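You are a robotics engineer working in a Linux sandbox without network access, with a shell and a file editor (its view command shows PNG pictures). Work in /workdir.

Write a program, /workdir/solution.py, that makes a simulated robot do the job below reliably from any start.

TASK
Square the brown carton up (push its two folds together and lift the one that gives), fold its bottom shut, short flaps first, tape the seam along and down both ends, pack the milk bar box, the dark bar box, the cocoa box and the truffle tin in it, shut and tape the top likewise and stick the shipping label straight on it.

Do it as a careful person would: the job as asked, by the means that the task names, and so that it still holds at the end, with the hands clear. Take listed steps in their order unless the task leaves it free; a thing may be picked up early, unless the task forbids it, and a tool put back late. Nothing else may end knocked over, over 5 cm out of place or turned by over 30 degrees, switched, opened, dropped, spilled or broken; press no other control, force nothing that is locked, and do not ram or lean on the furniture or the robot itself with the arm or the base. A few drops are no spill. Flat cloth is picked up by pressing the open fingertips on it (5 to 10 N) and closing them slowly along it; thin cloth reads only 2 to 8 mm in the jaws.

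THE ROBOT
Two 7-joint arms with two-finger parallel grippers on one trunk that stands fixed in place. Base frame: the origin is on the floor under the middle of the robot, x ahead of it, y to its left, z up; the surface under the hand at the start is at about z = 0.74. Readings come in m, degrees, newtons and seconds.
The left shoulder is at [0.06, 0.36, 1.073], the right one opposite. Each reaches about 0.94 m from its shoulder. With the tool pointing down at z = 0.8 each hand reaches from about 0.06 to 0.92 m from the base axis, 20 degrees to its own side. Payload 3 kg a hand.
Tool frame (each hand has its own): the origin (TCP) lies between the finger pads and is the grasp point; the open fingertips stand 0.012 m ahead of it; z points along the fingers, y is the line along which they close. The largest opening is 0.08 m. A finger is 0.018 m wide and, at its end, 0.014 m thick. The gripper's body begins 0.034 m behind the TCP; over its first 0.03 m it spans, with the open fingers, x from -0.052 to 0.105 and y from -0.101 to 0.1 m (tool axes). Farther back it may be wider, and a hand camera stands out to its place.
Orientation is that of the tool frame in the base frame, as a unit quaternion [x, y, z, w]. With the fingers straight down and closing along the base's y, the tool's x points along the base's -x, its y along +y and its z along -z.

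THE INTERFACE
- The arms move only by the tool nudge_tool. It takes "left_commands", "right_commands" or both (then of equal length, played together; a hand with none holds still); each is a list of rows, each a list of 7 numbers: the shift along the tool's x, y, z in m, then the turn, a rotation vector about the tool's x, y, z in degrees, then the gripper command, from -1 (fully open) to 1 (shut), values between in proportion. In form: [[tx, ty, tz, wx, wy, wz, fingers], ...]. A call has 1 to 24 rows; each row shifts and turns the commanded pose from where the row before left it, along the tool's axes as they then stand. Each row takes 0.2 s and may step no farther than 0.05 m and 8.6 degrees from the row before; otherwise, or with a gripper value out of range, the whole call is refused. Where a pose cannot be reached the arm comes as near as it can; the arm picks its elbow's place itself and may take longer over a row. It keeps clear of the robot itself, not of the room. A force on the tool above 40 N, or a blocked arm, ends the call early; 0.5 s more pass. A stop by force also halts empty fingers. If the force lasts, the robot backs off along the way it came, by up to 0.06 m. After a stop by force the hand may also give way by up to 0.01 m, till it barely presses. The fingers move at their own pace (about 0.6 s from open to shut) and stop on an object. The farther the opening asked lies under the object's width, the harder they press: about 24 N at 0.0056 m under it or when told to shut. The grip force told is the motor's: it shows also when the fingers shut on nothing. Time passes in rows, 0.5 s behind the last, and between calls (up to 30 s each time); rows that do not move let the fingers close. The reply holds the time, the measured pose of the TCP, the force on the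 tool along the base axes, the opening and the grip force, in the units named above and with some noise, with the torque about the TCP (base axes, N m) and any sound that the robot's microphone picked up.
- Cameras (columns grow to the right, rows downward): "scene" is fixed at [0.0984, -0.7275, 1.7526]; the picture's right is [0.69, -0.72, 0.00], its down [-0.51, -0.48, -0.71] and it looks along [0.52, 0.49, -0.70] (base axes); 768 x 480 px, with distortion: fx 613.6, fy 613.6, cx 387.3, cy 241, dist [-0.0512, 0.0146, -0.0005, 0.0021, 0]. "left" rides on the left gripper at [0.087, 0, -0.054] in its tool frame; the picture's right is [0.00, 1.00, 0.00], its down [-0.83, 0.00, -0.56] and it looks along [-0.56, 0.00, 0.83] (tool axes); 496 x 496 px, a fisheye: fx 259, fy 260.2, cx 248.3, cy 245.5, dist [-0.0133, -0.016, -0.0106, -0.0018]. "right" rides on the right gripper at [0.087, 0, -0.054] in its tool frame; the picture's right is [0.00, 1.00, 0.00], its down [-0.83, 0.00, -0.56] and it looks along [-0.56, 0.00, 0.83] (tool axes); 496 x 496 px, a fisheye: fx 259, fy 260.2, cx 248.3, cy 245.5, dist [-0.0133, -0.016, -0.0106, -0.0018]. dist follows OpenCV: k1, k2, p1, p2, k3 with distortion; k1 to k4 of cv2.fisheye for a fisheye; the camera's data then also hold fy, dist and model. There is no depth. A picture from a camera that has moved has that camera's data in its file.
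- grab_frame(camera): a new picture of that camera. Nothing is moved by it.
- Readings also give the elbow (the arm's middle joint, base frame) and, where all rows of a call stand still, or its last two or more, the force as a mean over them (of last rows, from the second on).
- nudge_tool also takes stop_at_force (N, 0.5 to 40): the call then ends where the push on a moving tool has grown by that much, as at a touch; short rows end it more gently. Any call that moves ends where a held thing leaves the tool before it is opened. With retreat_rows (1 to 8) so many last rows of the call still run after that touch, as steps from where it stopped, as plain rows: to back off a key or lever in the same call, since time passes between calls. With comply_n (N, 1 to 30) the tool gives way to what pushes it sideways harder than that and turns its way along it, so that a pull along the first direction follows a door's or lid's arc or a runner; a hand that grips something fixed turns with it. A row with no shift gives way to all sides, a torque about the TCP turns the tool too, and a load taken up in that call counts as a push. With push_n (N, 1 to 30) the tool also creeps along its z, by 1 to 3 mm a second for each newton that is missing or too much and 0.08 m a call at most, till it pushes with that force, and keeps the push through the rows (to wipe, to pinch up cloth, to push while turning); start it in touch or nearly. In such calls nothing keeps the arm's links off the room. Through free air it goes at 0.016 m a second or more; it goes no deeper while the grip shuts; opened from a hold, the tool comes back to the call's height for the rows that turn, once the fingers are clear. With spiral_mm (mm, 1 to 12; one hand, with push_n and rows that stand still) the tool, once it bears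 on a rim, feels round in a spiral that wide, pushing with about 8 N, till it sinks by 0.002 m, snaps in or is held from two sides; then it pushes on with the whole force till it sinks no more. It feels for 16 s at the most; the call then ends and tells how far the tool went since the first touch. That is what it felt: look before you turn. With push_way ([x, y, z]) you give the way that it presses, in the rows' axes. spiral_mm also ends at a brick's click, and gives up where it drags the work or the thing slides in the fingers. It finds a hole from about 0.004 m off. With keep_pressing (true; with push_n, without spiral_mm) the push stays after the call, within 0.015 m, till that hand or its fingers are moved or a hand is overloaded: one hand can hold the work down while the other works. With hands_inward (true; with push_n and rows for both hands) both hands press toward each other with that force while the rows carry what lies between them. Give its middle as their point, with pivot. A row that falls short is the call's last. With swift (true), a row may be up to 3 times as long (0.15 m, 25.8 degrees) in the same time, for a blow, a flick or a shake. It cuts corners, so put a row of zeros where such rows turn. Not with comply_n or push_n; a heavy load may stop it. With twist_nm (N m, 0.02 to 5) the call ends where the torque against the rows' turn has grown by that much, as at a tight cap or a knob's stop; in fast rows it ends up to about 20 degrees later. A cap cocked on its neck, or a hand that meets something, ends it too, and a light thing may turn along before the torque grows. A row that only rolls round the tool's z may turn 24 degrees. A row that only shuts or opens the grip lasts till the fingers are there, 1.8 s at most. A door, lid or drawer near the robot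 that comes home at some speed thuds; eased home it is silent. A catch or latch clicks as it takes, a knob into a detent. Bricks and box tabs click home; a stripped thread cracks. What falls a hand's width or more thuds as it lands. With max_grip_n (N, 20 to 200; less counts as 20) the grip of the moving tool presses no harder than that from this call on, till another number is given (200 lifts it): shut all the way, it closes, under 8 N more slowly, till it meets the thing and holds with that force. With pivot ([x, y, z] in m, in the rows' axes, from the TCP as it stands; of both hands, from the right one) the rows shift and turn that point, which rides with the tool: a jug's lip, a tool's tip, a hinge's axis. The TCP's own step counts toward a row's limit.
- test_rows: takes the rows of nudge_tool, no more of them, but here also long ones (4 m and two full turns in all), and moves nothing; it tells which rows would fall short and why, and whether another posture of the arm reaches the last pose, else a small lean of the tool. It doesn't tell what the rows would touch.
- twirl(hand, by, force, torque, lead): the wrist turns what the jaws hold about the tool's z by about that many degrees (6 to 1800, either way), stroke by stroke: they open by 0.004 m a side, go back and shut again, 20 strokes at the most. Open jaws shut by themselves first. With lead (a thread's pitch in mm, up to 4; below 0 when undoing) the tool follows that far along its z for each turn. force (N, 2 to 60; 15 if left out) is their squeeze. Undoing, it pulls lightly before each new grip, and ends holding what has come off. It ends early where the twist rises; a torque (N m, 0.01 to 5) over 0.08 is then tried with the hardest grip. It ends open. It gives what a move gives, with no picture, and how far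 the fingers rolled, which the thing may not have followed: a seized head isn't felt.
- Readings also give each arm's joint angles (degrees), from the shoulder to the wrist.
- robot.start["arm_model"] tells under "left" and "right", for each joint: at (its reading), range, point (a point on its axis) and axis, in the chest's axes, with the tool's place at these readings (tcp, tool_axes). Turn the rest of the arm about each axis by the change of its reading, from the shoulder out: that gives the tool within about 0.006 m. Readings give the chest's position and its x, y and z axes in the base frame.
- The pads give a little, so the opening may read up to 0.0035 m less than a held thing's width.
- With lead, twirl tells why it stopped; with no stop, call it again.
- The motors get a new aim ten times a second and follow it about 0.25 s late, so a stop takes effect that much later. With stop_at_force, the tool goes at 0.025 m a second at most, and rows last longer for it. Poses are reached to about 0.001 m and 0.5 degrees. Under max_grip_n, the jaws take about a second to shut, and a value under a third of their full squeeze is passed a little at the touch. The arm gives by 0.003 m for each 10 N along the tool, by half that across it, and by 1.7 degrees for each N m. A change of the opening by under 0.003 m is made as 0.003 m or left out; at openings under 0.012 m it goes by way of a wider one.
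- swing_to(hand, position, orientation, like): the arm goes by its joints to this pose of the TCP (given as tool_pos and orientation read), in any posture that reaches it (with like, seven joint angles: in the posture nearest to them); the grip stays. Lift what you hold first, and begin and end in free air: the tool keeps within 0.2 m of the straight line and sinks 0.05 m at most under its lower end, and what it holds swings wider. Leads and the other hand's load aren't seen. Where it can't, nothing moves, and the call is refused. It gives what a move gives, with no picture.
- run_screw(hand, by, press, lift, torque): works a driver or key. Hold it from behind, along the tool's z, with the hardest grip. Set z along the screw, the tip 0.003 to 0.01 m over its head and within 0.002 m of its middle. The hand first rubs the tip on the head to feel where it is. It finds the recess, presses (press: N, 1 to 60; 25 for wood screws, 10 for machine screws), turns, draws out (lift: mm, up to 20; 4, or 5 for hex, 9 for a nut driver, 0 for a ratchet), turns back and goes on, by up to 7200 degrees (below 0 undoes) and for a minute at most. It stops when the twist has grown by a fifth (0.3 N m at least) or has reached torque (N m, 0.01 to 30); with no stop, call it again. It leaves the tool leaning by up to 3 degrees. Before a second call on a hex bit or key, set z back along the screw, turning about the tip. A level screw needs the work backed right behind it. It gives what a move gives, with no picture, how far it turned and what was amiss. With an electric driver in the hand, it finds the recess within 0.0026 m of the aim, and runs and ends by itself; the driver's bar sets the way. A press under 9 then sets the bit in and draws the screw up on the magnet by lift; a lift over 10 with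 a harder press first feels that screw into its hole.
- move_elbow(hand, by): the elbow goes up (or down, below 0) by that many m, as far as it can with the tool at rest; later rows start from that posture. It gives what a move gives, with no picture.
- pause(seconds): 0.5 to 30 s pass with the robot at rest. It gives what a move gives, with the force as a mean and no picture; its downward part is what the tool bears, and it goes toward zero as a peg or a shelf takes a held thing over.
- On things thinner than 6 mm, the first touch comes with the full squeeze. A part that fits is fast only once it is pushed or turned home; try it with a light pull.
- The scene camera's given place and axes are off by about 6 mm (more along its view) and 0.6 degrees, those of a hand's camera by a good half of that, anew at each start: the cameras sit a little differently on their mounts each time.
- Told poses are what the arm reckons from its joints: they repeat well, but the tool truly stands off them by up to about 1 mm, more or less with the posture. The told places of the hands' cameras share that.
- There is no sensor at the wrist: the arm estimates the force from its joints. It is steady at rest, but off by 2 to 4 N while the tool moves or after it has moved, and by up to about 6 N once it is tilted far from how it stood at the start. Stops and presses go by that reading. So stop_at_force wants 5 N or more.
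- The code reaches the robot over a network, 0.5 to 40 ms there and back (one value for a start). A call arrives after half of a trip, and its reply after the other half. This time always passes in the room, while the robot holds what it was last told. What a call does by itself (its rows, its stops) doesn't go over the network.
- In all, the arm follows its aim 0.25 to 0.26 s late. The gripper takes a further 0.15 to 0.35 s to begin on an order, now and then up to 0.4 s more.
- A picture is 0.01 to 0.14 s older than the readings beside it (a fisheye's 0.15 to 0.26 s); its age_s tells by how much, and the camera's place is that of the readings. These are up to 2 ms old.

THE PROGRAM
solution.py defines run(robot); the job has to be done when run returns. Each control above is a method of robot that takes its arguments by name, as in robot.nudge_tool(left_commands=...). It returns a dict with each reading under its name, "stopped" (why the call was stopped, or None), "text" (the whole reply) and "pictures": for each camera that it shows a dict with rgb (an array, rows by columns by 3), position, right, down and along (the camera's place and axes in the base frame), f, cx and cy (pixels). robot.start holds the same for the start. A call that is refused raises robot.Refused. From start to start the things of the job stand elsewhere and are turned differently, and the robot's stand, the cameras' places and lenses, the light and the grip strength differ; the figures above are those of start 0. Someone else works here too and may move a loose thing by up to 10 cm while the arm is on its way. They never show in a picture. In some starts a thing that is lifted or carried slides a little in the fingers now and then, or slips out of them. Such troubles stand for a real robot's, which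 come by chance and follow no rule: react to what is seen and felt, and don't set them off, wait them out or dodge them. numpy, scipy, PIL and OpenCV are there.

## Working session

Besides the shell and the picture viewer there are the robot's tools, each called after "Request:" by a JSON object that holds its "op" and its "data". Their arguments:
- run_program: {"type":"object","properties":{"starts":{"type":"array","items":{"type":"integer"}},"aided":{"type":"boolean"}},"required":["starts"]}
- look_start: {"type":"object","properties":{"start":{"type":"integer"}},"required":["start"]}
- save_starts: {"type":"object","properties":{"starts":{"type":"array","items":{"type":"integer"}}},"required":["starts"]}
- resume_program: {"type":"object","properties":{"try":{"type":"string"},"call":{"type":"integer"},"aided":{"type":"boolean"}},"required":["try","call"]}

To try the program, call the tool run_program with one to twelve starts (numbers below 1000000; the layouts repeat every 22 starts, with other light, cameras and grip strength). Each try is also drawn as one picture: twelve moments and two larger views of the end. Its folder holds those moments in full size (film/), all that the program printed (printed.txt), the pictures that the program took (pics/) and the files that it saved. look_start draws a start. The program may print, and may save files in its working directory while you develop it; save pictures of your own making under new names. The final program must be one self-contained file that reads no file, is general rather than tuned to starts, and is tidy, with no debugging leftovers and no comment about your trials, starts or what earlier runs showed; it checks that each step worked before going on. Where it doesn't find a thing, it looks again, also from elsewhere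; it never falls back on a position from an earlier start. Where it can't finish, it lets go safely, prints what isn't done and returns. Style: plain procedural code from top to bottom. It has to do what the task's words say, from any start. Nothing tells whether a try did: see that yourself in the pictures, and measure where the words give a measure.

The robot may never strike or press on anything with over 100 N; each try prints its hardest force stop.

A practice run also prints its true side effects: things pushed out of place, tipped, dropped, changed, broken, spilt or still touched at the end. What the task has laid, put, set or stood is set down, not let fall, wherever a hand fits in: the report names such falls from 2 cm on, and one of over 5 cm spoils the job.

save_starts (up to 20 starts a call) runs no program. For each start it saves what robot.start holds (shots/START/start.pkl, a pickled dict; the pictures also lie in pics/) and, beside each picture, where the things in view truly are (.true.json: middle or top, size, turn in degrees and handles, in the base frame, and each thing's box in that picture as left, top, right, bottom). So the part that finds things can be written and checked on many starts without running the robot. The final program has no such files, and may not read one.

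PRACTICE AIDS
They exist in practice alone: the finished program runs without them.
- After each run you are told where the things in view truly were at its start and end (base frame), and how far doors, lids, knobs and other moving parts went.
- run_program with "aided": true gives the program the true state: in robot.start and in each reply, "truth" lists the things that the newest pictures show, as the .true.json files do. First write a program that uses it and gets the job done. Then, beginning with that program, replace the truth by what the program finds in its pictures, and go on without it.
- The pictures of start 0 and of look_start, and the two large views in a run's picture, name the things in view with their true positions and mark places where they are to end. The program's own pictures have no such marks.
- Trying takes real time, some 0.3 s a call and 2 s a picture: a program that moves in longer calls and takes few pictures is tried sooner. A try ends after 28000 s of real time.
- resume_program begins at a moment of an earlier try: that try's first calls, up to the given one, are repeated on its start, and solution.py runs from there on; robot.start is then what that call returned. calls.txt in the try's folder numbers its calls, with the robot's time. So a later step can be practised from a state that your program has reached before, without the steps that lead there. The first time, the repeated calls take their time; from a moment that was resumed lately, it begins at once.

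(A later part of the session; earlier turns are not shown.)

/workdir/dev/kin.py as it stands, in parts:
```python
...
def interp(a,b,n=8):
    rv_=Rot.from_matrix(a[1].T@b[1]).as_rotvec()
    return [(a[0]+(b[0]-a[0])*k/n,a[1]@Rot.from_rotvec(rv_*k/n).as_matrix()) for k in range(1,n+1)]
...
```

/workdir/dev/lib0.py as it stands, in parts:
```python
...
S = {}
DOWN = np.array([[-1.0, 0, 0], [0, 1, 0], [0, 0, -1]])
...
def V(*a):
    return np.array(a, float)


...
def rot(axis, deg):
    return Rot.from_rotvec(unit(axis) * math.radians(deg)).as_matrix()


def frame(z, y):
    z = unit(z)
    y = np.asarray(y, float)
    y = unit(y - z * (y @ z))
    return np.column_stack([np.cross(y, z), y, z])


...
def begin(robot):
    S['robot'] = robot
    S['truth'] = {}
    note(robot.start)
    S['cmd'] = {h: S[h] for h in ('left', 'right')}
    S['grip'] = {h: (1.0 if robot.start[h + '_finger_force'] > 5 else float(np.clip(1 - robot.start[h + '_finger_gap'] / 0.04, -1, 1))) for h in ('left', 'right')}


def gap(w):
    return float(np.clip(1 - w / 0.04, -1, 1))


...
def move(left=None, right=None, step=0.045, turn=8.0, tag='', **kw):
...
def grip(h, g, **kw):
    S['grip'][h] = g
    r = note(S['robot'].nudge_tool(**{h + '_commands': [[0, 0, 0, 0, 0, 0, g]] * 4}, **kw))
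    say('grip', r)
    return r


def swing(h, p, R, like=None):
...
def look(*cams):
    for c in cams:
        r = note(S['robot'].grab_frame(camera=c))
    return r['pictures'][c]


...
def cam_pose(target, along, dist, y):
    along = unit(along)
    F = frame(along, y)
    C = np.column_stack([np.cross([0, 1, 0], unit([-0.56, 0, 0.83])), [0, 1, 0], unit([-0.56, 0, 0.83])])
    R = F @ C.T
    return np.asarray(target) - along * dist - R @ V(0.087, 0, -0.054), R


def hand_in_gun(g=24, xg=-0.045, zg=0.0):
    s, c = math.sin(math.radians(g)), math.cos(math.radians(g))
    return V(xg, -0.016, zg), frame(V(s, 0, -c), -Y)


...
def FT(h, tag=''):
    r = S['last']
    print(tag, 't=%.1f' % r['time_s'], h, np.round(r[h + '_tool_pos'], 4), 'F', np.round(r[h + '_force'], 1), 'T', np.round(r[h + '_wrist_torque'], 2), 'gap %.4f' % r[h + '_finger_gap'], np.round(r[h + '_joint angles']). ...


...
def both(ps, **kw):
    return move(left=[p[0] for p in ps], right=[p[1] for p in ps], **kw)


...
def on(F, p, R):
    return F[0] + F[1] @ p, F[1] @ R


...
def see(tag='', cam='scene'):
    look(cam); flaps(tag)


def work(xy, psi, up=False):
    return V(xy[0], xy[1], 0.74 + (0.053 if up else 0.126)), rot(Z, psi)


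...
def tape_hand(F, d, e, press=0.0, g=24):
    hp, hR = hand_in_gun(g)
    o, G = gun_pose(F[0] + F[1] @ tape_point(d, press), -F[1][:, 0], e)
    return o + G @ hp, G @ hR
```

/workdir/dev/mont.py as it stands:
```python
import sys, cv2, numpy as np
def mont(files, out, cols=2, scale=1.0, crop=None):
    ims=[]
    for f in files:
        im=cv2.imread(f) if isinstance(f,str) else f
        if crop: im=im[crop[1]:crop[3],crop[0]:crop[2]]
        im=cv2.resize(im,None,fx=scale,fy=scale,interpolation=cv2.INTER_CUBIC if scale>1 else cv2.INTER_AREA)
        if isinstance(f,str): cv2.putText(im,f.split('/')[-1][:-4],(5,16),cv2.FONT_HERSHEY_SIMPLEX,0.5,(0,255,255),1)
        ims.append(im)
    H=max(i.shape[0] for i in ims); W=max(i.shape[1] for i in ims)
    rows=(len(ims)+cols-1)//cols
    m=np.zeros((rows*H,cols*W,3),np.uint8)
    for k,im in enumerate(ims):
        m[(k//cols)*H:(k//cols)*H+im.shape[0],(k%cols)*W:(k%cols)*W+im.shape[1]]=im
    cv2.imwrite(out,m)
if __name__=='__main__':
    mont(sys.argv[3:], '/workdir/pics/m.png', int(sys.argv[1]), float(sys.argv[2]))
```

Request:
{"op": "resume_program", "data": {"try": "027_start11", "call": 124, "aided": true}}

```text
start 11: the program ran to its end; ended at 179 s after 13 calls; force stops 0; side effects: pk carton back bottom is still touched; pk carton front bottom is still touched; pk gun is still touched; picture: runs/028_start11/film.png
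truly, at the start (base frame, m): brown carton middle [0.724, -0.2, 0.742], turned -84.0 degrees; milk bar box middle [0.609, 0.029, 0.758], turned 110.0 degrees; brown carton inside top [0.679, -0.204, 0.818], turned -84.0 degrees; dark bar box middle [0.73, 0.03, 0.758], turned 166.0 degrees; cocoa box middle [0.711, 0.191, 0.758], turned 106.0 degrees; truffle tin middle [0.608, 0.157, 0.758], turned -12.0 degrees; shipping label middle [0.909, 0.049, 0.815], turned -90.0 degrees; brown carton back bottom flap middle [0.65, -0.358, 0.751], turned to 0.0 degrees (shut 90.0, open 0.0); brown carton back wall middle [0.739, -0.349, 0.751], turned to 178.0 degrees (shut 90.0, open 0.0); brown carton front bottom flap middle [0.635, -0.208, 0.742], turned to 0.0 degrees (shut 90.0, open 0.0); brown carton left bottom flap middle [0.636, -0.173, 0.748], turned to 0.0 degrees (shut 90.0, open 0.0); brown carton left wall middle [0.72, -0.165, 0.748], turned to 2.0 degrees (shut 90.0, open 0.0); brown carton back top flap middle [0.827, -0.34, 0.751], turned to 0.0 degrees (shut 90.0, open 0.0); brown carton front top flap middle [0.812, -0.191, 0.742], turned to 0.0 degrees (shut 90.0, open 0.0); brown carton left top flap middle [0.805, -0.156, 0.748], turned to 0.0 degrees (shut 90.0, open 0.0); red tape gun middle [0.819, -0.595, 0.769], turned -14.0 degrees
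truly, at the end (base frame, m): brown carton middle [0.622, -0.28, 0.866], turned -19.0 degrees; milk bar box middle [0.609, 0.029, 0.758], turned 110.0 degrees; brown carton inside top [0.647, -0.207, 0.911], turned -19.0 degrees; dark bar box middle [0.73, 0.03, 0.758], turned 166.0 degrees; cocoa box middle [0.711, 0.191, 0.758], turned 106.0 degrees; truffle tin middle [0.608, 0.157, 0.758], turned -12.0 degrees; shipping label middle [0.909, 0.049, 0.815], turned -90.0 degrees; brown carton left bottom flap middle [0.58, -0.185, 0.913], turned to 90.0 degrees (shut 90.0, open 0.0); brown carton left wall middle [0.545, -0.171, 0.866], turned to 87.5 degrees (shut 90.0, open 0.0); red tape gun middle [0.724, -0.231, 1.134], turned 5.0 degrees; brown carton front bottom flap middle [0.635, -0.244, 0.917], turned to 90.3 degrees (shut 90.0, open 0.0); brown carton back bottom flap middle [0.666, -0.173, 0.917], turned to 90.3 degrees (shut 90.0, open 0.0); brown carton back wall middle [0.679, -0.137, 0.867], turned to 92.5 degrees (shut 90.0, open 0.0); brown carton left top flap middle [0.545, -0.171, 0.781], turned to -0.3 degrees (shut 90.0, open 0.0); brown carton right bottom flap middle [0.72, -0.231, 0.913], turned to 90.0 degrees (shut 90.0, open 0.0); brown carton front top flap middle [0.623, -0.279, 0.778], turned to 1.6 degrees (shut 90.0, open 0.0)
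truly, parts that move: brown carton back bottom flap turns from 90 (shut) to 0 (open) degrees: 0 at the start, 0 to 90.3 on the way, 90.3 at the end; brown carton back wall turns from 90 (shut) to 0 (open) degrees: 178 at the start, 92.2 to 178 on the way, 92.5 at the end; brown carton front bottom flap turns from 90 (shut) to 0 (open) degrees: 0 at the start, 0 to 90.3 on the way, 90.3 at the end; brown carton left bottom flap turns from 90 (shut) to 0 (open) degrees: 0 at the start, 0 to 90 on the way, 90 at the end; brown carton left wall turns from 90 (shut) to 0 (open) degrees: 2 at the start, 2 to 87.8 on the way, 87.5 at the end; brown carton back top flap turns from 90 (shut) to 0 (open) degrees: 0 at the start, 0 to 0 on the way, 0 at the end; brown carton front top flap turns from 90 (shut) to 0 (open) degrees: 0 at the start, 0 to 1.6 on the way, 1.6 at the end; brown carton left top flap turns from 90 (shut) to 0 (open) degrees: 0 at the start, -0.3 to 0 on the way, -0.3 at the end
 t=168.9 right [ 0.7691 -0.2505  1.1218] F [-1.8  1.5 -4.1] T [ 0.25 -0.14 -0.2 ] gap 0.0221 [-2, 21, -1, 97, 76, 63, -116] 
0.03 t=170.0 right [ 0.7592 -0.2469  1.1225] F [-1.3  1.  -1.7] T [ 0.18  0.07 -0.15] gap 0.0221 [-2, 19, 0, 100, 77, 62, -116] 
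0.04 t=171.1 right [ 0.7502 -0.2436  1.1221] F [-0.6  0.4  4.5] T [ 0.07 -0.01 -0.24] gap 0.0221 [-2, 17, 0, 102, 77, 62, -117] 
0.06 t=172.6 right [ 0.7315 -0.2372  1.1222] F [-0.2  0.2  4. ] T [ 0.13 -0.06  0.  ] gap 0.0221 [-1, 14, 0, 106, 78, 61, -118] 
0.09 t=174.3 right [ 0.7025 -0.2259  1.1221] F [ 0.1 -0.2  2.2] T [ 0.31 -0.11 -0.02] gap 0.0221 [0, 9, 1, 112, 79, 59, -120] 
 KB=90 KW=92 FB=90 FT=2 LB=90 LT=-0 LW=88 RW=88 ([0.622, -0.28, 0.866], -19.0, 90) F [1, -2, 19] [0, 0, 2] g 30.7 22.1
 KB=90 KW=92 FB=90 FT=2 LB=90 LT=-0 LW=88 ([0.622, -0.28, 0.866], -19.0, 90) F [1, -2, 19] [0, 0, 2] g 30.7 22.1
 KB=90 KW=92 FB=90 FT=2 LB=90 LT=-0 LW=88 RB=90 ([0.622, -0.28, 0.866], -19.0, 90) F [1, -2, 19] [0, 0, 2] g 30.7 22.1
0.01 t=175.5 right [ 0.7028 -0.2257  1.1299] F [-1.4  0.6 -5.3] T [ 0.19 -0.17 -0.19] gap 0.0221 [-1, 9, 1, 112, 79, 59, -119] 
0.03 t=177.0 right [ 0.7034 -0.2261  1.1494] F [-2.2  0.9 -4.7] T [ 0.24 -0.09 -0.26] gap 0.0221 [-1, 8, 1, 111, 78, 60, -116] 
0.06 t=178.9 right [ 0.7028 -0.2261  1.1796] F [-3.7  1.3 -6.3] T [ 0.32 -0.17 -0.33] gap 0.0221 [-1, 6, 1, 109, 76, 61, -113] 
 KB=90 KW=92 FB=90 FT=2 LB=90 LT=-0 LW=88 RB=90 ([0.622, -0.28, 0.866], -19.0, 90) F [0, -1, 18] [-4, 1, -6] g 30.7 22.1
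 KB=90 KW=92 FB=90 FT=2 LB=90 LT=-0 LW=88 RB=90 ([0.622, -0.28, 0.866], -19.0, 90) F [0, -1, 18] [-4, 1, -6] g 30.7 22.1
```

```bash
cd /workdir/dev; cat > sv.py <<'E'
import mont,glob,cv2,sys
run=sys.argv[1]; n=int(sys.argv[2]); box=[int(a) for a in sys.argv[3:6]] or [250,130,248]
f=[x for x in sorted(glob.glob('/workdir/runs/%s*/pics/*.png'%run),key=lambda x:int(x.split('/')[-1].split('_')[0]))][-n:]
ims=[]
for x in f:
    im=cv2.imread(x)
    if 'scene' in x: im=cv2.resize(im[box[1]:box[1]+box[2],box[0]:box[0]+box[2]],(496,496),interpolation=cv2.INTER_CUBIC)
    cv2.putText(im,x.split('/')[-1][:-4],(5,16),cv2.FONT_HERSHEY_SIMPLEX,0.5,(0,255,255),1)
    ims.append(im)
mont.mont(ims,'/workdir/pics/m.png',min(n,3) if n!=4 else 2)
E
python3 sv.py 028 4 310 190 140
```

```text
(no output)
```

View /workdir/pics/m.png

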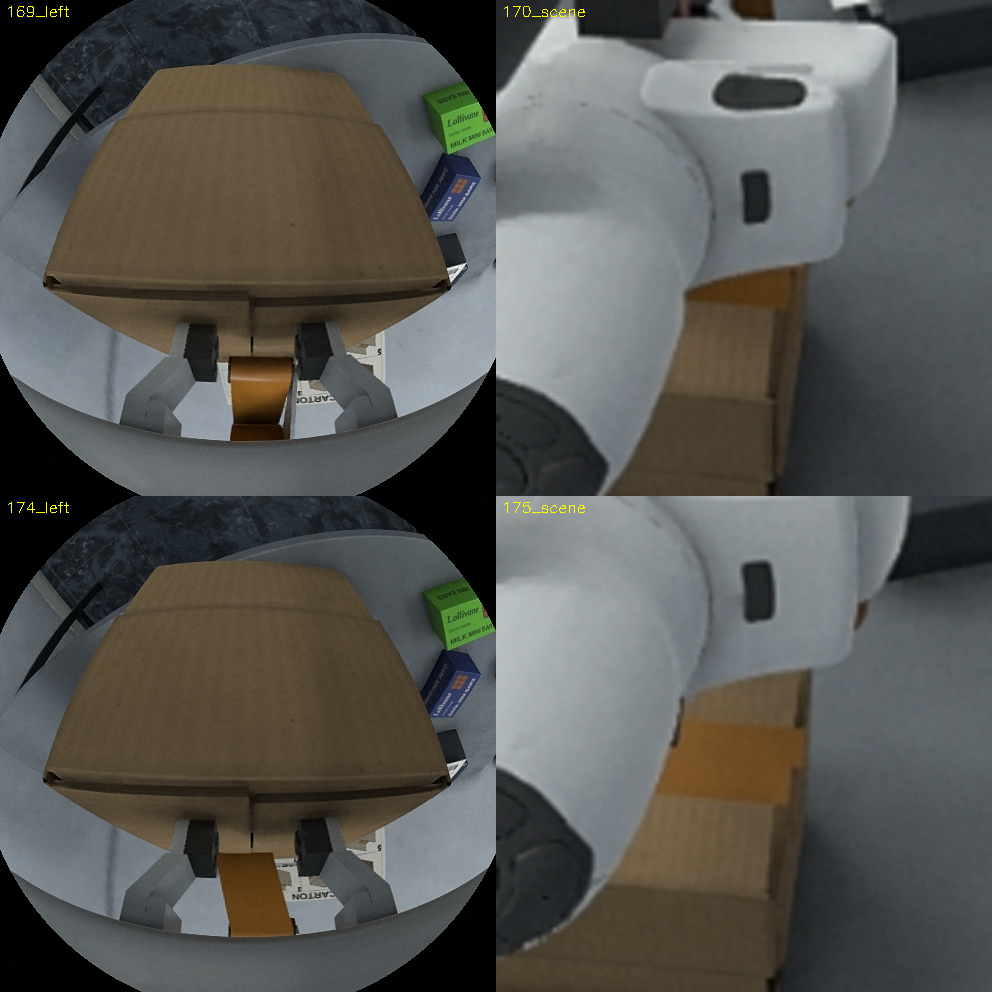

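```bash
cd /workdir/dev
cat > e24.py <<'E'

def run(robot):
    begin(robot)
    F = work(V(0.648, -0.207), -20)
    hold = lambda w: on(F, V(-0.08, 0, w) + rot(Y, -25) @ V(0, 0, 0.0158), rot(Y, -25) @ DOWN)
    Rs = rot(X, -35) @ frame(-Z, X)
    side = lambda w, v=0.055: on(F, V(-0.03, v, w + 0.005) - Rs[:, 2] * 0.012, Rs)
    S['grip']['left'] = gap(0.03)
    move(left=[hold(0.075)], step=0.01, tag='up'); see()
    S['grip']['left'] = gap(0.06)
    p, R = hold(0.08)
    move(left=[(p + F[1][:, 1] * 0.10, R), side(0.08, 0.09), side(0.06)], tag=None)
    move(left=[side(0.049)], step=0.004, tag='side'); see()
    for d, e in ((0.13, 72), (0.18, 58), (0.23, 44)):
        move(right=[tape_hand(F, d, e, press=0.003)], step=0.008, turn=2, tag=None); FT('right', d)
    see('', 'left')
    pr = lambda d: np.interp(d, [0.24, 0.25, 0.265, 0.275], [0.003, 0, 0, 0.005])
    move(right=[tape_hand(F, d, 40, press=pr(d)) for d in np.linspace(0.235, 0.275, 12)], tag=None); FT('right')
    for d in (0.295, 0.315):
        move(right=[tape_hand(F, d, 40, press=0.005)], step=0.005, tag=None); FT('right', d)
    see('', 'left')
    for e in (48, 56, 64, 72):
        r = move(right=[tape_hand(F, d, e, press=0.005)], turn=2, tag=e); FT('right', e); see('', 'left')
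E
cat lib0.py e24.py > ../solution.py
```

```text
(no output)
```

Request:
{"op": "resume_program", "data": {"try": "028_start11", "call": 129, "aided": true}}

```text
start 11: the program ran to its end; ended at 200 s after 21 calls; force stops 0; side effects: pk carton back bottom is still touched; pk gun is still touched; picture: runs/029_start11/film.png
truly, at the start (base frame, m): brown carton middle [0.724, -0.2, 0.742], turned -84.0 degrees; milk bar box middle [0.609, 0.029, 0.758], turned 110.0 degrees; brown carton inside top [0.679, -0.204, 0.818], turned -84.0 degrees; dark bar box middle [0.73, 0.03, 0.758], turned 166.0 degrees; cocoa box middle [0.711, 0.191, 0.758], turned 106.0 degrees; truffle tin middle [0.608, 0.157, 0.758], turned -12.0 degrees; shipping label middle [0.909, 0.049, 0.815], turned -90.0 degrees; brown carton back bottom flap middle [0.65, -0.358, 0.751], turned to 0.0 degrees (shut 90.0, open 0.0); brown carton back wall middle [0.739, -0.349, 0.751], turned to 178.0 degrees (shut 90.0, open 0.0); brown carton front bottom flap middle [0.635, -0.208, 0.742], turned to 0.0 degrees (shut 90.0, open 0.0); brown carton left bottom flap middle [0.636, -0.173, 0.748], turned to 0.0 degrees (shut 90.0, open 0.0); brown carton left wall middle [0.72, -0.165, 0.748], turned to 2.0 degrees (shut 90.0, open 0.0); brown carton back top flap middle [0.827, -0.34, 0.751], turned to 0.0 degrees (shut 90.0, open 0.0); brown carton front top flap middle [0.812, -0.191, 0.742], turned to 0.0 degrees (shut 90.0, open 0.0); brown carton left top flap middle [0.805, -0.156, 0.748], turned to 0.0 degrees (shut 90.0, open 0.0); red tape gun middle [0.819, -0.595, 0.769], turned -14.0 degrees
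truly, at the end (base frame, m): brown carton middle [0.62, -0.287, 0.866], turned -19.0 degrees; milk bar box middle [0.609, 0.029, 0.758], turned 110.0 degrees; brown carton inside top [0.645, -0.214, 0.911], turned -19.0 degrees; dark bar box middle [0.73, 0.03, 0.758], turned 166.0 degrees; shipping label middle [0.909, 0.049, 0.815], turned -90.0 degrees; brown carton back bottom flap middle [0.664, -0.18, 0.917], turned to 90.3 degrees (shut 90.0, open 0.0); red tape gun middle [0.53, -0.165, 1.018], turned -32.0 degrees; brown carton back wall middle [0.677, -0.144, 0.866], turned to 92.5 degrees (shut 90.0, open 0.0); brown carton left bottom flap middle [0.578, -0.192, 0.913], turned to 90.0 degrees (shut 90.0, open 0.0); brown carton front bottom flap middle [0.633, -0.251, 0.917], turned to 90.3 degrees (shut 90.0, open 0.0); brown carton left wall middle [0.543, -0.178, 0.866], turned to 87.5 degrees (shut 90.0, open 0.0); brown carton right bottom flap middle [0.718, -0.238, 0.913], turned to 90.0 degrees (shut 90.0, open 0.0); brown carton back top flap middle [0.678, -0.141, 0.777], turned to -4.3 degrees (shut 90.0, open 0.0); brown carton right wall middle [0.754, -0.252, 0.866], turned to 87.5 degrees (shut 90.0, open 0.0); brown carton left top flap middle [0.543, -0.178, 0.781], turned to -0.3 degrees (shut 90.0, open 0.0); brown carton front top flap middle [0.621, -0.283, 0.777], turned to 6.2 degrees (shut 90.0, open 0.0)
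truly, parts that move: brown carton back bottom flap turns from 90 (shut) to 0 (open) degrees: 0 at the start, 0 to 90.3 on the way, 90.3 at the end; brown carton back wall turns from 90 (shut) to 0 (open) degrees: 178 at the start, 92.5 to 178 on the way, 92.5 at the end; brown carton front bottom flap turns from 90 (shut) to 0 (open) degrees: 0 at the start, 0 to 90.3 on the way, 90.3 at the end; brown carton left bottom flap turns from 90 (shut) to 0 (open) degrees: 0 at the start, 0 to 90 on the way, 90 at the end; brown carton left wall turns from 90 (shut) to 0 (open) degrees: 2 at the start, 2 to 87.5 on the way, 87.5 at the end; brown carton back top flap turns from 90 (shut) to 0 (open) degrees: 0 at the start, -4.3 to 0 on the way, -4.3 at the end; brown carton front top flap turns from 90 (shut) to 0 (open) degrees: 0 at the start, 0 to 6.4 on the way, 6.2 at the end; brown carton left top flap turns from 90 (shut) to 0 (open) degrees: 0 at the start, -0.3 to 0 on the way, -0.3 at the end
19.0, 90) F [-10, 7, 26] [-2, 0, 1] g 59.5 21.8
0.13 t=183.0 right [ 0.6265 -0.2     1.1195] F [-0.9  0.2  8.2] T [-0.11 -0.63 -0.18] gap 0.0221 [2, -4, 4, 130, 90, 50, -139] 
0.18 t=185.9 right [ 0.5378 -0.1671  1.1038] F [-1.8  0.4  3. ] T [-0.09 -0.65 -0.16] gap 0.0227 [6, -18, 8, 147, 106, 43, -161] 
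0.23 t=188.8 right [ 0.4529 -0.136   1.0808] F [-0.6 -0.5  0.6] T [ 0.04 -0.59 -0.14] gap 0.0224 [11, -30, 14, 160, 128, 38, -185] 
 KB=90 KT=-4 KW=93 FB=90 FT=6 LT=-0 LW=87 RB=90 RW=87 ([0.619, -0.286, 0.866], -19.0, 90) F [-7, 5, 26] [-1, 0, 1] g 59.8 22.4
 t=191.7 right [ 0.4202 -0.1243  1.053 ] F [-4.3  1.7 -3.7] T [ 0.35  0.67 -0.1 ] gap 0.0221 [11, -32, 19, 165, 138, 40, -193] 
0.295 t=193.2 right [ 0.42   -0.1252  1.0327] F [-3.5  2.1 -2.2] T [ 0.29  0.65 -0.16] gap 0.0221 [10, -29, 20, 166, 141, 43, -198] 
0.315 t=194.7 right [ 0.4201 -0.1247  1.013 ] F [-3.7  2.6 -4.1] T [ 0.3   0.36 -0.2 ] gap 0.0221 [8, -26, 21, 166, 143, 46, -202] 
 KB=90 KT=-4 KW=93 FB=90 FT=6 LT=-0 LW=87 RB=90 RW=87 ([0.62, -0.286, 0.866], -19.0, 90) F [-6, 5, 26] [-4, 3, -4] g 59.8 22.1
48 t=196 |l 0.641 -0.138 0.933 F[-6, 6, 26] g59.8 |r 0.440 -0.132 1.029 F[-5, 4, -5] g22.1
    >> heard: snap
48 t=196.0 right [ 0.4401 -0.1317  1.0289] F [-4.7  4.1 -5.2] T [ 0.3   0.59 -0.35] gap 0.0221 [10, -24, 15, 163, 133, 42, -189] 
 KB=90 KT=-4 KW=93 FB=90 FT=6 LT=-0 LW=87 RB=90 RW=87 ([0.62, -0.286, 0.866], -19.0, 90) F [-6, 6, 26] [-5, 4, -5] g 59.8 22.1
56 t=198 |l 0.641 -0.138 0.933 F[-6, 5, 26] g59.8 |r 0.461 -0.139 1.041 F[-8, 3, -3] g22.4
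56 t=197.5 right [ 0.4613 -0.139   1.0414] F [-7.5  2.6 -2.6] T [ 0.34  0.59 -0.36] gap 0.0224 [10, -23, 12, 159, 123, 42, -175] 
 KB=90 KT=-4 KW=93 FB=90 FT=6 LT=-0 LW=88 RB=90 RW=87 ([0.62, -0.286, 0.866], -19.0, 90) F [-6, 5, 26] [-8, 3, -3] g 59.8 22.4
64 t=199 |l 0.641 -0.138 0.933 F[-4, 4, 25] g59.8 |r 0.484 -0.146 1.053 F[-11, 5, 4] g23.4
64 t=198.8 right [ 0.4844 -0.1459  1.0528] F [-11.    4.6   3.5] T [ 0.55  0.57 -0.24] gap 0.0234 [9, -20, 9, 155, 113, 43, -161] 
 KB=90 KT=-4 KW=92 FB=90 FT=6 LT=-0 LW=88 RB=90 RW=88 ([0.62, -0.286, 0.866], -19.0, 90) F [-4, 4, 25] [-11, 5, 4] g 59.8 23.4
72 t=200 |l 0.641 -0.138 0.933 F[-3, 1, 24] g59.8 |r 0.508 -0.155 1.060 F[-12, 5, 10] g25.0
72 t=200.2 right [ 0.5084 -0.155   1.0603] F [-12.3   5.3   9.7] T [ 0.54  0.51 -0.45] gap 0.0250 [8, -16, 7, 150, 104, 46, -149] 
 KB=90 KT=-4 KW=92 FB=90 FT=6 LT=-0 LW=88 RB=90 RW=88 ([0.62, -0.287, 0.866], -19.0, 90) F [-3, 1, 24] [-12, 5, 10] g 59.8 25.0
```

```bash
cd /workdir/dev; head -5 ../runs/029_start11/printed.txt; tail -22 ../runs/029_start11/calls.txt | tr '\n' ';'; python3 sv.py 029 6
```

```text
up t=175 |l 0.565 -0.176 0.945 F[0, -1, 1] g30.4 |r 0.703 -0.226 1.122 F[0, 0, 3] g22.1
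 KB=90 KW=92 FB=90 FT=1 LB=90 LT=-0 LW=88 RB=90 ([0.622, -0.279, 0.866], -19.0, 90) F [0, -1, 1] [0, 0, 3] g 30.4 22.1
side t=180 |l 0.640 -0.137 0.933 F[-10, 7, 26] g59.5 |r 0.703 -0.226 1.122 F[-2, 0, 1] g21.8
 KB=90 KW=92 FB=90 LB=90 LT=-0 LW=88 RB=90 RW=88 ([0.619, -0.285, 0.866], -19.0, 90) F [-10, 7, 26] [-2, 0, 1] g 59.5 21.8
0.13 t=183.0 right [ 0.6265 -0.2     1.1195] F [-0.9  0.2  8.2] T [-0.11 -0.63 -0.18] gap 0.0221 [2, -4, 4, 130, 90, 50, -139] 
129 174.3 s nudge_tool;130 175.4 s nudge_tool;131 175.4 s grab_frame;132 179.2 s nudge_tool;133 180.3 s nudge_tool;134 180.3 s grab_frame;135 183.0 s nudge_tool;136 185.9 s nudge_tool;137 188.8 s nudge_tool;138 188.8 s grab_frame;139 191.7 s nudge_tool;140 193.2 s nudge_tool;141 194.7 s nudge_tool;142 194.7 s grab_frame;143 196.0 s nudge_tool;144 196.0 s grab_frame;145 197.5 s nudge_tool;146 197.5 s grab_frame;147 198.8 s nudge_tool;148 198.8 s grab_frame;149 200.2 s nudge_tool;150 200.2 s grab_frame;
```

View /workdir/pics/m.png

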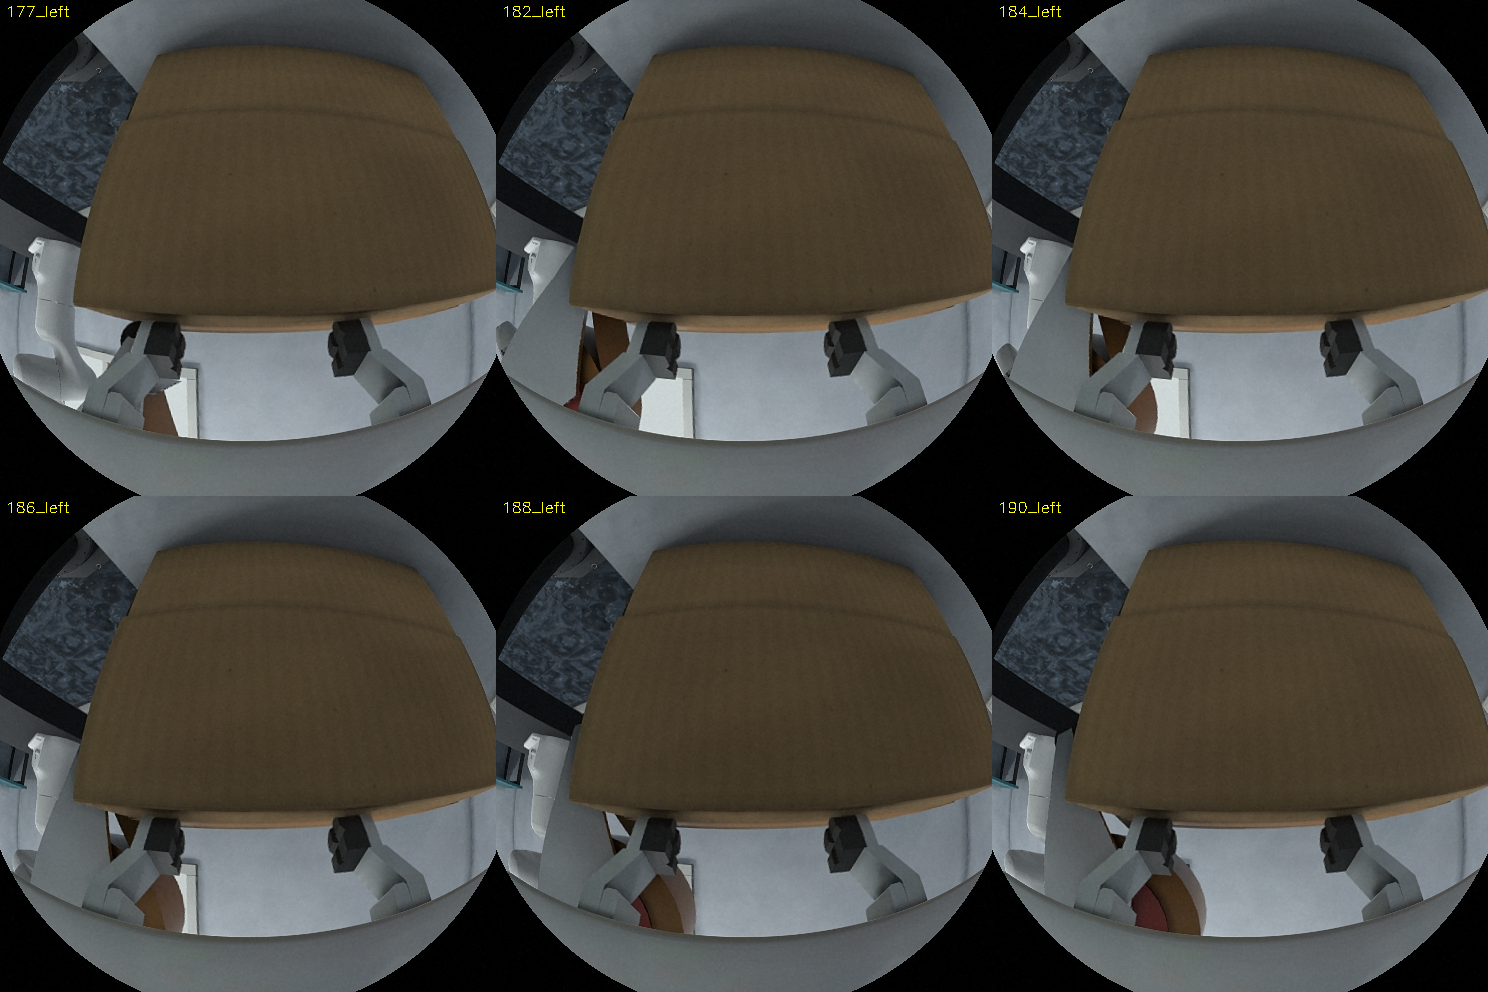

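```bash
cd /workdir/dev
cat > e25.py <<'E'

def run(robot):
    begin(robot)
    F = work(V(0.648, -0.207), -20)
    p, R = tape_hand(F, 0.315, 48, press=-0.012)
    move(right=[(p, R), (p + Z * 0.10, R)], step=0.02, tag='off')
    move(left=[(S['left'][0] + V(0, 0.03, 0.03), S['left'][1]), (V(0.55, 0.15, 1.0), DOWN)], tag=None)
    P = tape_hand(F, 0.1, 75, press=-0.06)
    move(right=[P], tag='mid'); FT('right')
    o, G = V(0.819, -0.595, 0.769), rot(Z, -14)
    hp, hR = hand_in_gun()
    p, R = o + G @ hp, G @ hR
    swing('right', p + Z * 0.15, R, like=[-20, 50, 5, 95, -20, 30, -170])
    move(right=[(p + Z * 0.02, R)], tag=None)
    move(right=[(p, R)], step=0.004, tag='down')
    grip('right', gap(0.06))
    move(right=[(p - R[:, 2] * 0.1, R)], tag=None)
    see(); print(S['truth']['red tape gun'])
    p, R = cam_pose(F[0] + F[1] @ V(-0.113, 0, 0.02), F[1] @ V(1, -0.1, -0.6), 0.2, Y)
    move(left=[(p, R)], tag='look'); look('left')
    p, R = cam_pose(F[0] + F[1] @ V(0.113, 0, 0.02), F[1] @ V(-0.5, 0.6, -0.6), 0.2, -X)
    swing('right', p, R); look('right'); look('scene')
E
cat lib0.py e25.py > ../solution.py
```

```text
(no output)
```

Request:
{"op": "resume_program", "data": {"try": "029_start11", "call": 144, "aided": true}}

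```text
start 11: the program ran to its end; ended at 217 s after 14 calls; force stops 0; side effects: none; picture: runs/030_start11/film.png
truly, at the start (base frame, m): brown carton middle [0.724, -0.2, 0.742], turned -84.0 degrees; milk bar box middle [0.609, 0.029, 0.758], turned 110.0 degrees; brown carton inside top [0.679, -0.204, 0.818], turned -84.0 degrees; dark bar box middle [0.73, 0.03, 0.758], turned 166.0 degrees; cocoa box middle [0.711, 0.191, 0.758], turned 106.0 degrees; truffle tin middle [0.608, 0.157, 0.758], turned -12.0 degrees; shipping label middle [0.909, 0.049, 0.815], turned -90.0 degrees; brown carton back bottom flap middle [0.65, -0.358, 0.751], turned to 0.0 degrees (shut 90.0, open 0.0); brown carton back wall middle [0.739, -0.349, 0.751], turned to 178.0 degrees (shut 90.0, open 0.0); brown carton front bottom flap middle [0.635, -0.208, 0.742], turned to 0.0 degrees (shut 90.0, open 0.0); brown carton left bottom flap middle [0.636, -0.173, 0.748], turned to 0.0 degrees (shut 90.0, open 0.0); brown carton left wall middle [0.72, -0.165, 0.748], turned to 2.0 degrees (shut 90.0, open 0.0); brown carton back top flap middle [0.827, -0.34, 0.751], turned to 0.0 degrees (shut 90.0, open 0.0); brown carton front top flap middle [0.812, -0.191, 0.742], turned to 0.0 degrees (shut 90.0, open 0.0); brown carton left top flap middle [0.805, -0.156, 0.748], turned to 0.0 degrees (shut 90.0, open 0.0); red tape gun middle [0.819, -0.595, 0.769], turned -14.0 degrees
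truly, at the end (base frame, m): brown carton middle [0.62, -0.271, 0.866], turned -19.0 degrees; milk bar box middle [0.609, 0.029, 0.758], turned 110.0 degrees; brown carton inside top [0.645, -0.198, 0.911], turned -19.0 degrees; dark bar box middle [0.73, 0.03, 0.758], turned 166.0 degrees; cocoa box middle [0.711, 0.191, 0.758], turned 106.0 degrees; truffle tin middle [0.608, 0.157, 0.758], turned -12.0 degrees; shipping label middle [0.909, 0.049, 0.815], turned -90.0 degrees; brown carton left bottom flap middle [0.577, -0.177, 0.913], turned to 90.0 degrees (shut 90.0, open 0.0); brown carton left wall middle [0.542, -0.163, 0.866], turned to 87.4 degrees (shut 90.0, open 0.0); brown carton right bottom flap middle [0.718, -0.222, 0.913], turned to 90.0 degrees (shut 90.0, open 0.0); brown carton right wall middle [0.754, -0.236, 0.866], turned to 87.4 degrees (shut 90.0, open 0.0); brown carton front bottom flap middle [0.632, -0.235, 0.917], turned to 90.3 degrees (shut 90.0, open 0.0); brown carton back bottom flap middle [0.663, -0.164, 0.917], turned to 90.3 degrees (shut 90.0, open 0.0); brown carton left top flap middle [0.542, -0.163, 0.782], turned to -0.3 degrees (shut 90.0, open 0.0); brown carton right top flap middle [0.753, -0.236, 0.782], turned to 0.8 degrees (shut 90.0, open 0.0); brown carton back wall middle [0.676, -0.128, 0.866], turned to 92.6 degrees (shut 90.0, open 0.0)
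truly, parts that move: brown carton back bottom flap turns from 90 (shut) to 0 (open) degrees: 0 at the start, 0 to 90.3 on the way, 90.3 at the end; brown carton back wall turns from 90 (shut) to 0 (open) degrees: 178 at the start, 92.5 to 178 on the way, 92.6 at the end; brown carton front bottom flap turns from 90 (shut) to 0 (open) degrees: 0 at the start, 0 to 90.3 on the way, 90.3 at the end; brown carton left bottom flap turns from 90 (shut) to 0 (open) degrees: 0 at the start, 0 to 90 on the way, 90 at the end; brown carton left wall turns from 90 (shut) to 0 (open) degrees: 2 at the start, 2 to 87.5 on the way, 87.4 at the end; brown carton back top flap turns from 90 (shut) to 0 (open) degrees: 0 at the start, -3.8 to 0.7 on the way, 0.7 at the end; brown carton front top flap turns from 90 (shut) to 0 (open) degrees: 0 at the start, 0 to 5.8 on the way, 1 at the end; brown carton left top flap turns from 90 (shut) to 0 (open) degrees: 0 at the start, -0.3 to 0 on the way, -0.3 at the end
off t=198 |l 0.641 -0.137 0.933 F[-6, 6, 26] g59.8 |r 0.425 -0.126 1.130 F[-2, 0, -5] g22.1
mid t=204 |l 0.550 0.150 0.988 F[0, -2, 1] g60.2 |r 0.666 -0.212 1.180 F[-3, 1, -5] g22.1
 t=203.5 right [ 0.6657 -0.2123  1.1803] F [-3.2  1.3 -4.7] T [ 0.14 -0.15 -0.32] gap 0.0221 [7, -2, -4, 119, 80, 54, -125] 
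swing t=207 |l 0.550 0.150 0.988 F[0, 0, 1] g60.2 |r 0.772 -0.600 0.919 F[3, -2, -5] g21.8
    q [-31.7, 37.1, 14.1, 97.5, -13.3, 22.8, -177.0]
down t=210 |l 0.549 0.150 0.988 F[0, -1, 0] g60.2 |r 0.771 -0.600 0.770 F[3, 1, 0] g22.1
grip t=212 |l 0.549 0.150 0.988 F[0, -1, 0] g60.2 |r 0.771 -0.600 0.769 F[2, 0, 0] g60.2
 KB=90 KT=1 KW=93 FT=1 LB=90 LW=87 RT=1 RW=87 ([0.62, -0.271, 0.866], -19.0, 90) F [-1, -1, -1] [0, 0, -2] g 60.2 60.2
{'name': 'red tape gun', 'centre': [0.821, -0.594, 0.769], 'size': [0.307, 0.125, 0.058], 'yaw': -14.0, 'tilt': 0, 'foot_top_z': [0.74, 0.798], 'handles': [[0.726, -0.588, 0.769]]}
look t=215 |l 0.482 -0.129 0.963 F[-1, 2, 1] g60.2 |r 0.732 -0.590 0.860 F[0, -1, -2] g60.2
swing t=217 |l 0.482 -0.128 0.963 F[-2, 2, 2] g60.2 |r 0.782 -0.298 0.983 F[-1, 0, -1] g60.2
    q [-2.1, 48.3, 4.8, 57.4, 12.0, 87.3, -101.0]
```

```bash
cd /workdir/dev; python3 sv.py 030 3
```

```text
(no output)
```

View /workdir/pics/m.png

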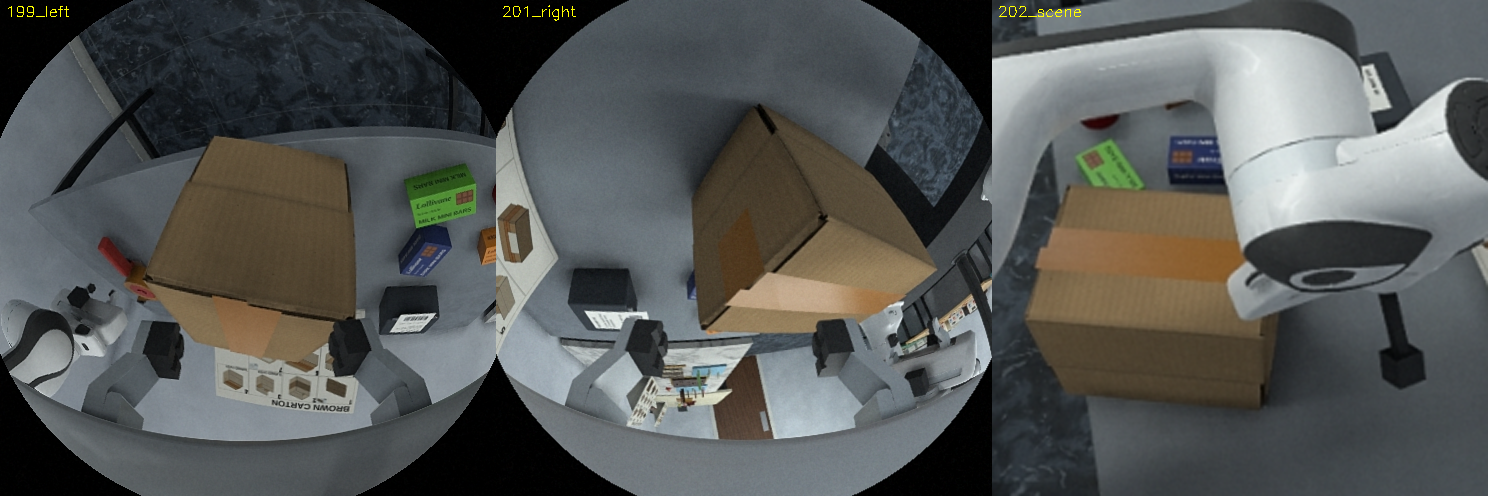

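```bash
cd /workdir/dev; cat > e26.py <<'E'

def run(robot):
    begin(robot)
    F = work(V(0.648, -0.207), -20)
    p, R = tape_hand(F, 0.315, 40, press=-0.015)
    move(right=[(p, R)], step=0.005, tag='off'); FT('right')
    p, R = cam_pose(F[0] + F[1] @ V(-0.113, 0, 0.02), F[1] @ V(0.8, -0.8, -0.2), 0.15, Z)
    p, R = cam_pose(F[0] + F[1] @ V(-0.113, 0, 0.02), F[1] @ V(0.6, -0.8, -0.2), 0.15, X)
    move(left=[(S['left'][0] + V(0, 0.03, 0.03), S['left'][1]), (V(0.55, 0.02, 1.0), S['left'][1]), (p, R)], tag='look')
    look('left')
E
cat lib0.py e26.py > ../solution.py
```

```text
(no output)
```

Request:
{"op": "resume_program", "data": {"try": "029_start11", "call": 142, "aided": true}}

```text
start 11: the program ran to its end; ended at 199 s after 3 calls; force stops 0; side effects: pk carton back bottom is still touched; pk gun is still touched; picture: runs/031_start11/film.png
truly, at the start (base frame, m): brown carton middle [0.724, -0.2, 0.742], turned -84.0 degrees; milk bar box middle [0.609, 0.029, 0.758], turned 110.0 degrees; brown carton inside top [0.679, -0.204, 0.818], turned -84.0 degrees; dark bar box middle [0.73, 0.03, 0.758], turned 166.0 degrees; cocoa box middle [0.711, 0.191, 0.758], turned 106.0 degrees; truffle tin middle [0.608, 0.157, 0.758], turned -12.0 degrees; shipping label middle [0.909, 0.049, 0.815], turned -90.0 degrees; brown carton back bottom flap middle [0.65, -0.358, 0.751], turned to 0.0 degrees (shut 90.0, open 0.0); brown carton back wall middle [0.739, -0.349, 0.751], turned to 178.0 degrees (shut 90.0, open 0.0); brown carton front bottom flap middle [0.635, -0.208, 0.742], turned to 0.0 degrees (shut 90.0, open 0.0); brown carton left bottom flap middle [0.636, -0.173, 0.748], turned to 0.0 degrees (shut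 90.0, open 0.0); brown carton left wall middle [0.72, -0.165, 0.748], turned to 2.0 degrees (shut 90.0, open 0.0); brown carton back top flap middle [0.827, -0.34, 0.751], turned to 0.0 degrees (shut 90.0, open 0.0); brown carton front top flap middle [0.812, -0.191, 0.742], turned to 0.0 degrees (shut 90.0, open 0.0); brown carton left top flap middle [0.805, -0.156, 0.748], turned to 0.0 degrees (shut 90.0, open 0.0); red tape gun middle [0.819, -0.595, 0.769], turned -14.0 degrees
truly, at the end (base frame, m): brown carton middle [0.62, -0.278, 0.866], turned -18.0 degrees; milk bar box middle [0.609, 0.029, 0.758], turned 110.0 degrees; brown carton inside top [0.645, -0.205, 0.911], turned -18.0 degrees; dark bar box middle [0.73, 0.03, 0.758], turned 166.0 degrees; cocoa box middle [0.711, 0.191, 0.758], turned 106.0 degrees; truffle tin middle [0.608, 0.157, 0.758], turned -12.0 degrees; shipping label middle [0.909, 0.049, 0.815], turned -90.0 degrees; red tape gun middle [0.436, -0.157, 0.998], turned -44.0 degrees; brown carton left bottom flap middle [0.577, -0.184, 0.913], turned to 90.0 degrees (shut 90.0, open 0.0); brown carton left wall middle [0.542, -0.17, 0.866], turned to 87.4 degrees (shut 90.0, open 0.0); brown carton back bottom flap middle [0.663, -0.17, 0.917], turned to 90.3 degrees (shut 90.0, open 0.0); brown carton left top flap middle [0.541, -0.17, 0.782], turned to -0.3 degrees (shut 90.0, open 0.0); brown carton back wall middle [0.675, -0.134, 0.866], turned to 92.6 degrees (shut 90.0, open 0.0); brown carton front bottom flap middle [0.632, -0.241, 0.917], turned to 90.3 degrees (shut 90.0, open 0.0); brown carton back top flap middle [0.676, -0.133, 0.778], turned to -2.2 degrees (shut 90.0, open 0.0); brown carton right bottom flap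 middle [0.718, -0.228, 0.913], turned to 90.0 degrees (shut 90.0, open 0.0)
truly, parts that move: brown carton back bottom flap turns from 90 (shut) to 0 (open) degrees: 0 at the start, 0 to 90.3 on the way, 90.3 at the end; brown carton back wall turns from 90 (shut) to 0 (open) degrees: 178 at the start, 92.5 to 178 on the way, 92.6 at the end; brown carton front bottom flap turns from 90 (shut) to 0 (open) degrees: 0 at the start, 0 to 90.3 on the way, 90.3 at the end; brown carton left bottom flap turns from 90 (shut) to 0 (open) degrees: 0 at the start, 0 to 90 on the way, 90 at the end; brown carton left wall turns from 90 (shut) to 0 (open) degrees: 2 at the start, 2 to 87.5 on the way, 87.4 at the end; brown carton back top flap turns from 90 (shut) to 0 (open) degrees: 0 at the start, -4.1 to 0 on the way, -2.2 at the end; brown carton front top flap turns from 90 (shut) to 0 (open) degrees: 0 at the start, 0 to 6 on the way, 1.4 at the end; brown carton left top flap turns from 90 (shut) to 0 (open) degrees: 0 at the start, -0.3 to 0 on the way, -0.3 at the end
off t=196 |l 0.641 -0.138 0.933 F[-6, 6, 26] g59.8 |r 0.403 -0.117 1.015 F[0, 2, -6] g22.1
 t=196.0 right [ 0.4025 -0.117   1.0149] F [ 0.4  2.5 -5.5] T [ 0.34  0.14 -0.09] gap 0.0221 [12, -28, 21, 168, 147, 44, -204] 
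look t=198 |l 0.530 -0.117 0.930 F[0, 16, 11] g60.2 |r 0.400 -0.123 1.012 F[-10, -13, -11] g22.4
    >> the left forearm leant on something, up to 12 N
```

```bash
cd /workdir/dev; python3 - <<'E'
import glob,cv2
f=sorted(glob.glob('/workdir/runs/031*/pics/*left.png'))[-1]
cv2.imwrite('/workdir/pics/m.png',cv2.resize(cv2.imread(f),None,fx=1.6,fy=1.6,interpolation=cv2.INTER_CUBIC))
E
```

```text
(no output)
```

View /workdir/pics/m.png

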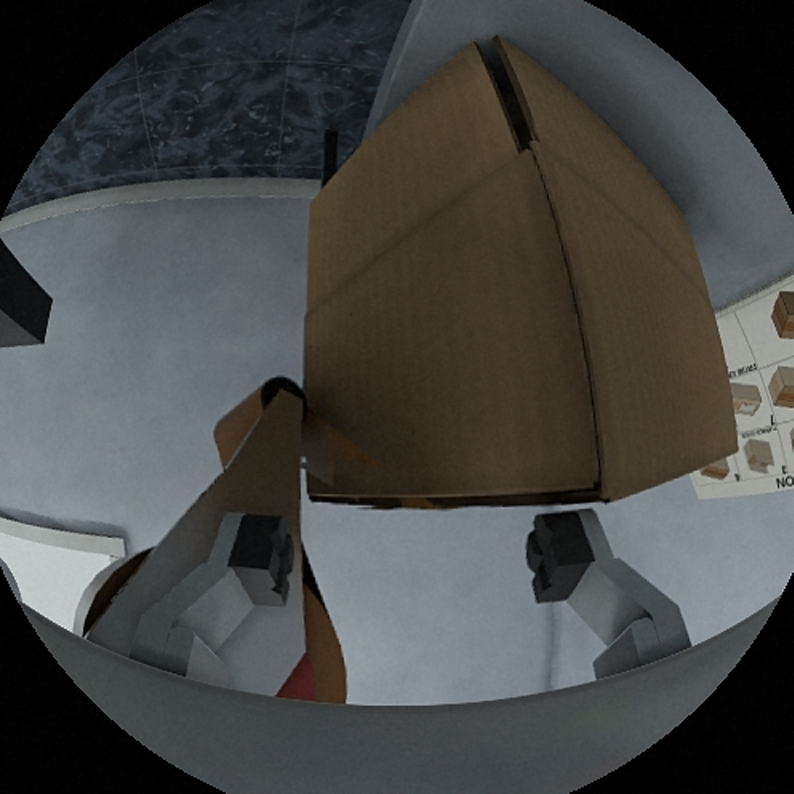

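```bash
cd /workdir/dev; cat > e27.py <<'E'

def run(robot):
    begin(robot)
    F = work(V(0.648, -0.207), -20)
    p, R = S['left']
    sh = F[1][:, 0] * 0.05
    F2 = (F[0] + sh, F[1])
    move(left=[(p - Z * 0.003, R)], tag=None)
    both([[(p - Z * 0.003 + sh * k, R), tape_hand((F[0] + sh * k, F[1]), 0.18, 58, press=0.001)] for k in np.linspace(0, 1, 12)], tag='drag'); see()
    F = F2
    move(right=[tape_hand(F, 0.23, 25, press=0.005)], step=0.008, turn=2, tag=None); FT('right')
    move(right=[tape_hand(F, d, 20, press=0.004) for d in np.linspace(0.235, 0.275, 16)], tag=None); FT('right')
    for d in (0.295, 0.315):
        move(right=[tape_hand(F, d, 20, press=0.005)], step=0.005, tag=None); FT('right', d)
    for e in (30, 36, 40, 43, 46, 49, 52):
        r = move(right=[tape_hand(F, d, e, press=0.005)], turn=2, tag=None); FT('right', e)
        if 'snap' in r['text']: print('snap'); break
    p, R = tape_hand(F, 0.315, e, press=-0.015)
    move(right=[(p, R), (p + Z * 0.10, R), (p + V(0.1, -0.25, 0.1), R)], step=0.03, tag='off')
    p, R = cam_pose(F[0] + F[1] @ V(-0.113, 0, 0.02), F[1] @ V(1, -0.1, -0.6), 0.17, Y)
    move(left=[(S['left'][0] + V(0, 0.03, 0.03), S['left'][1]), (V(0.55, 0.0, 1.0), DOWN), (p, R)], tag='look'); look('left')
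E
cat lib0.py e27.py > ../solution.py
```

```text
(no output)
```

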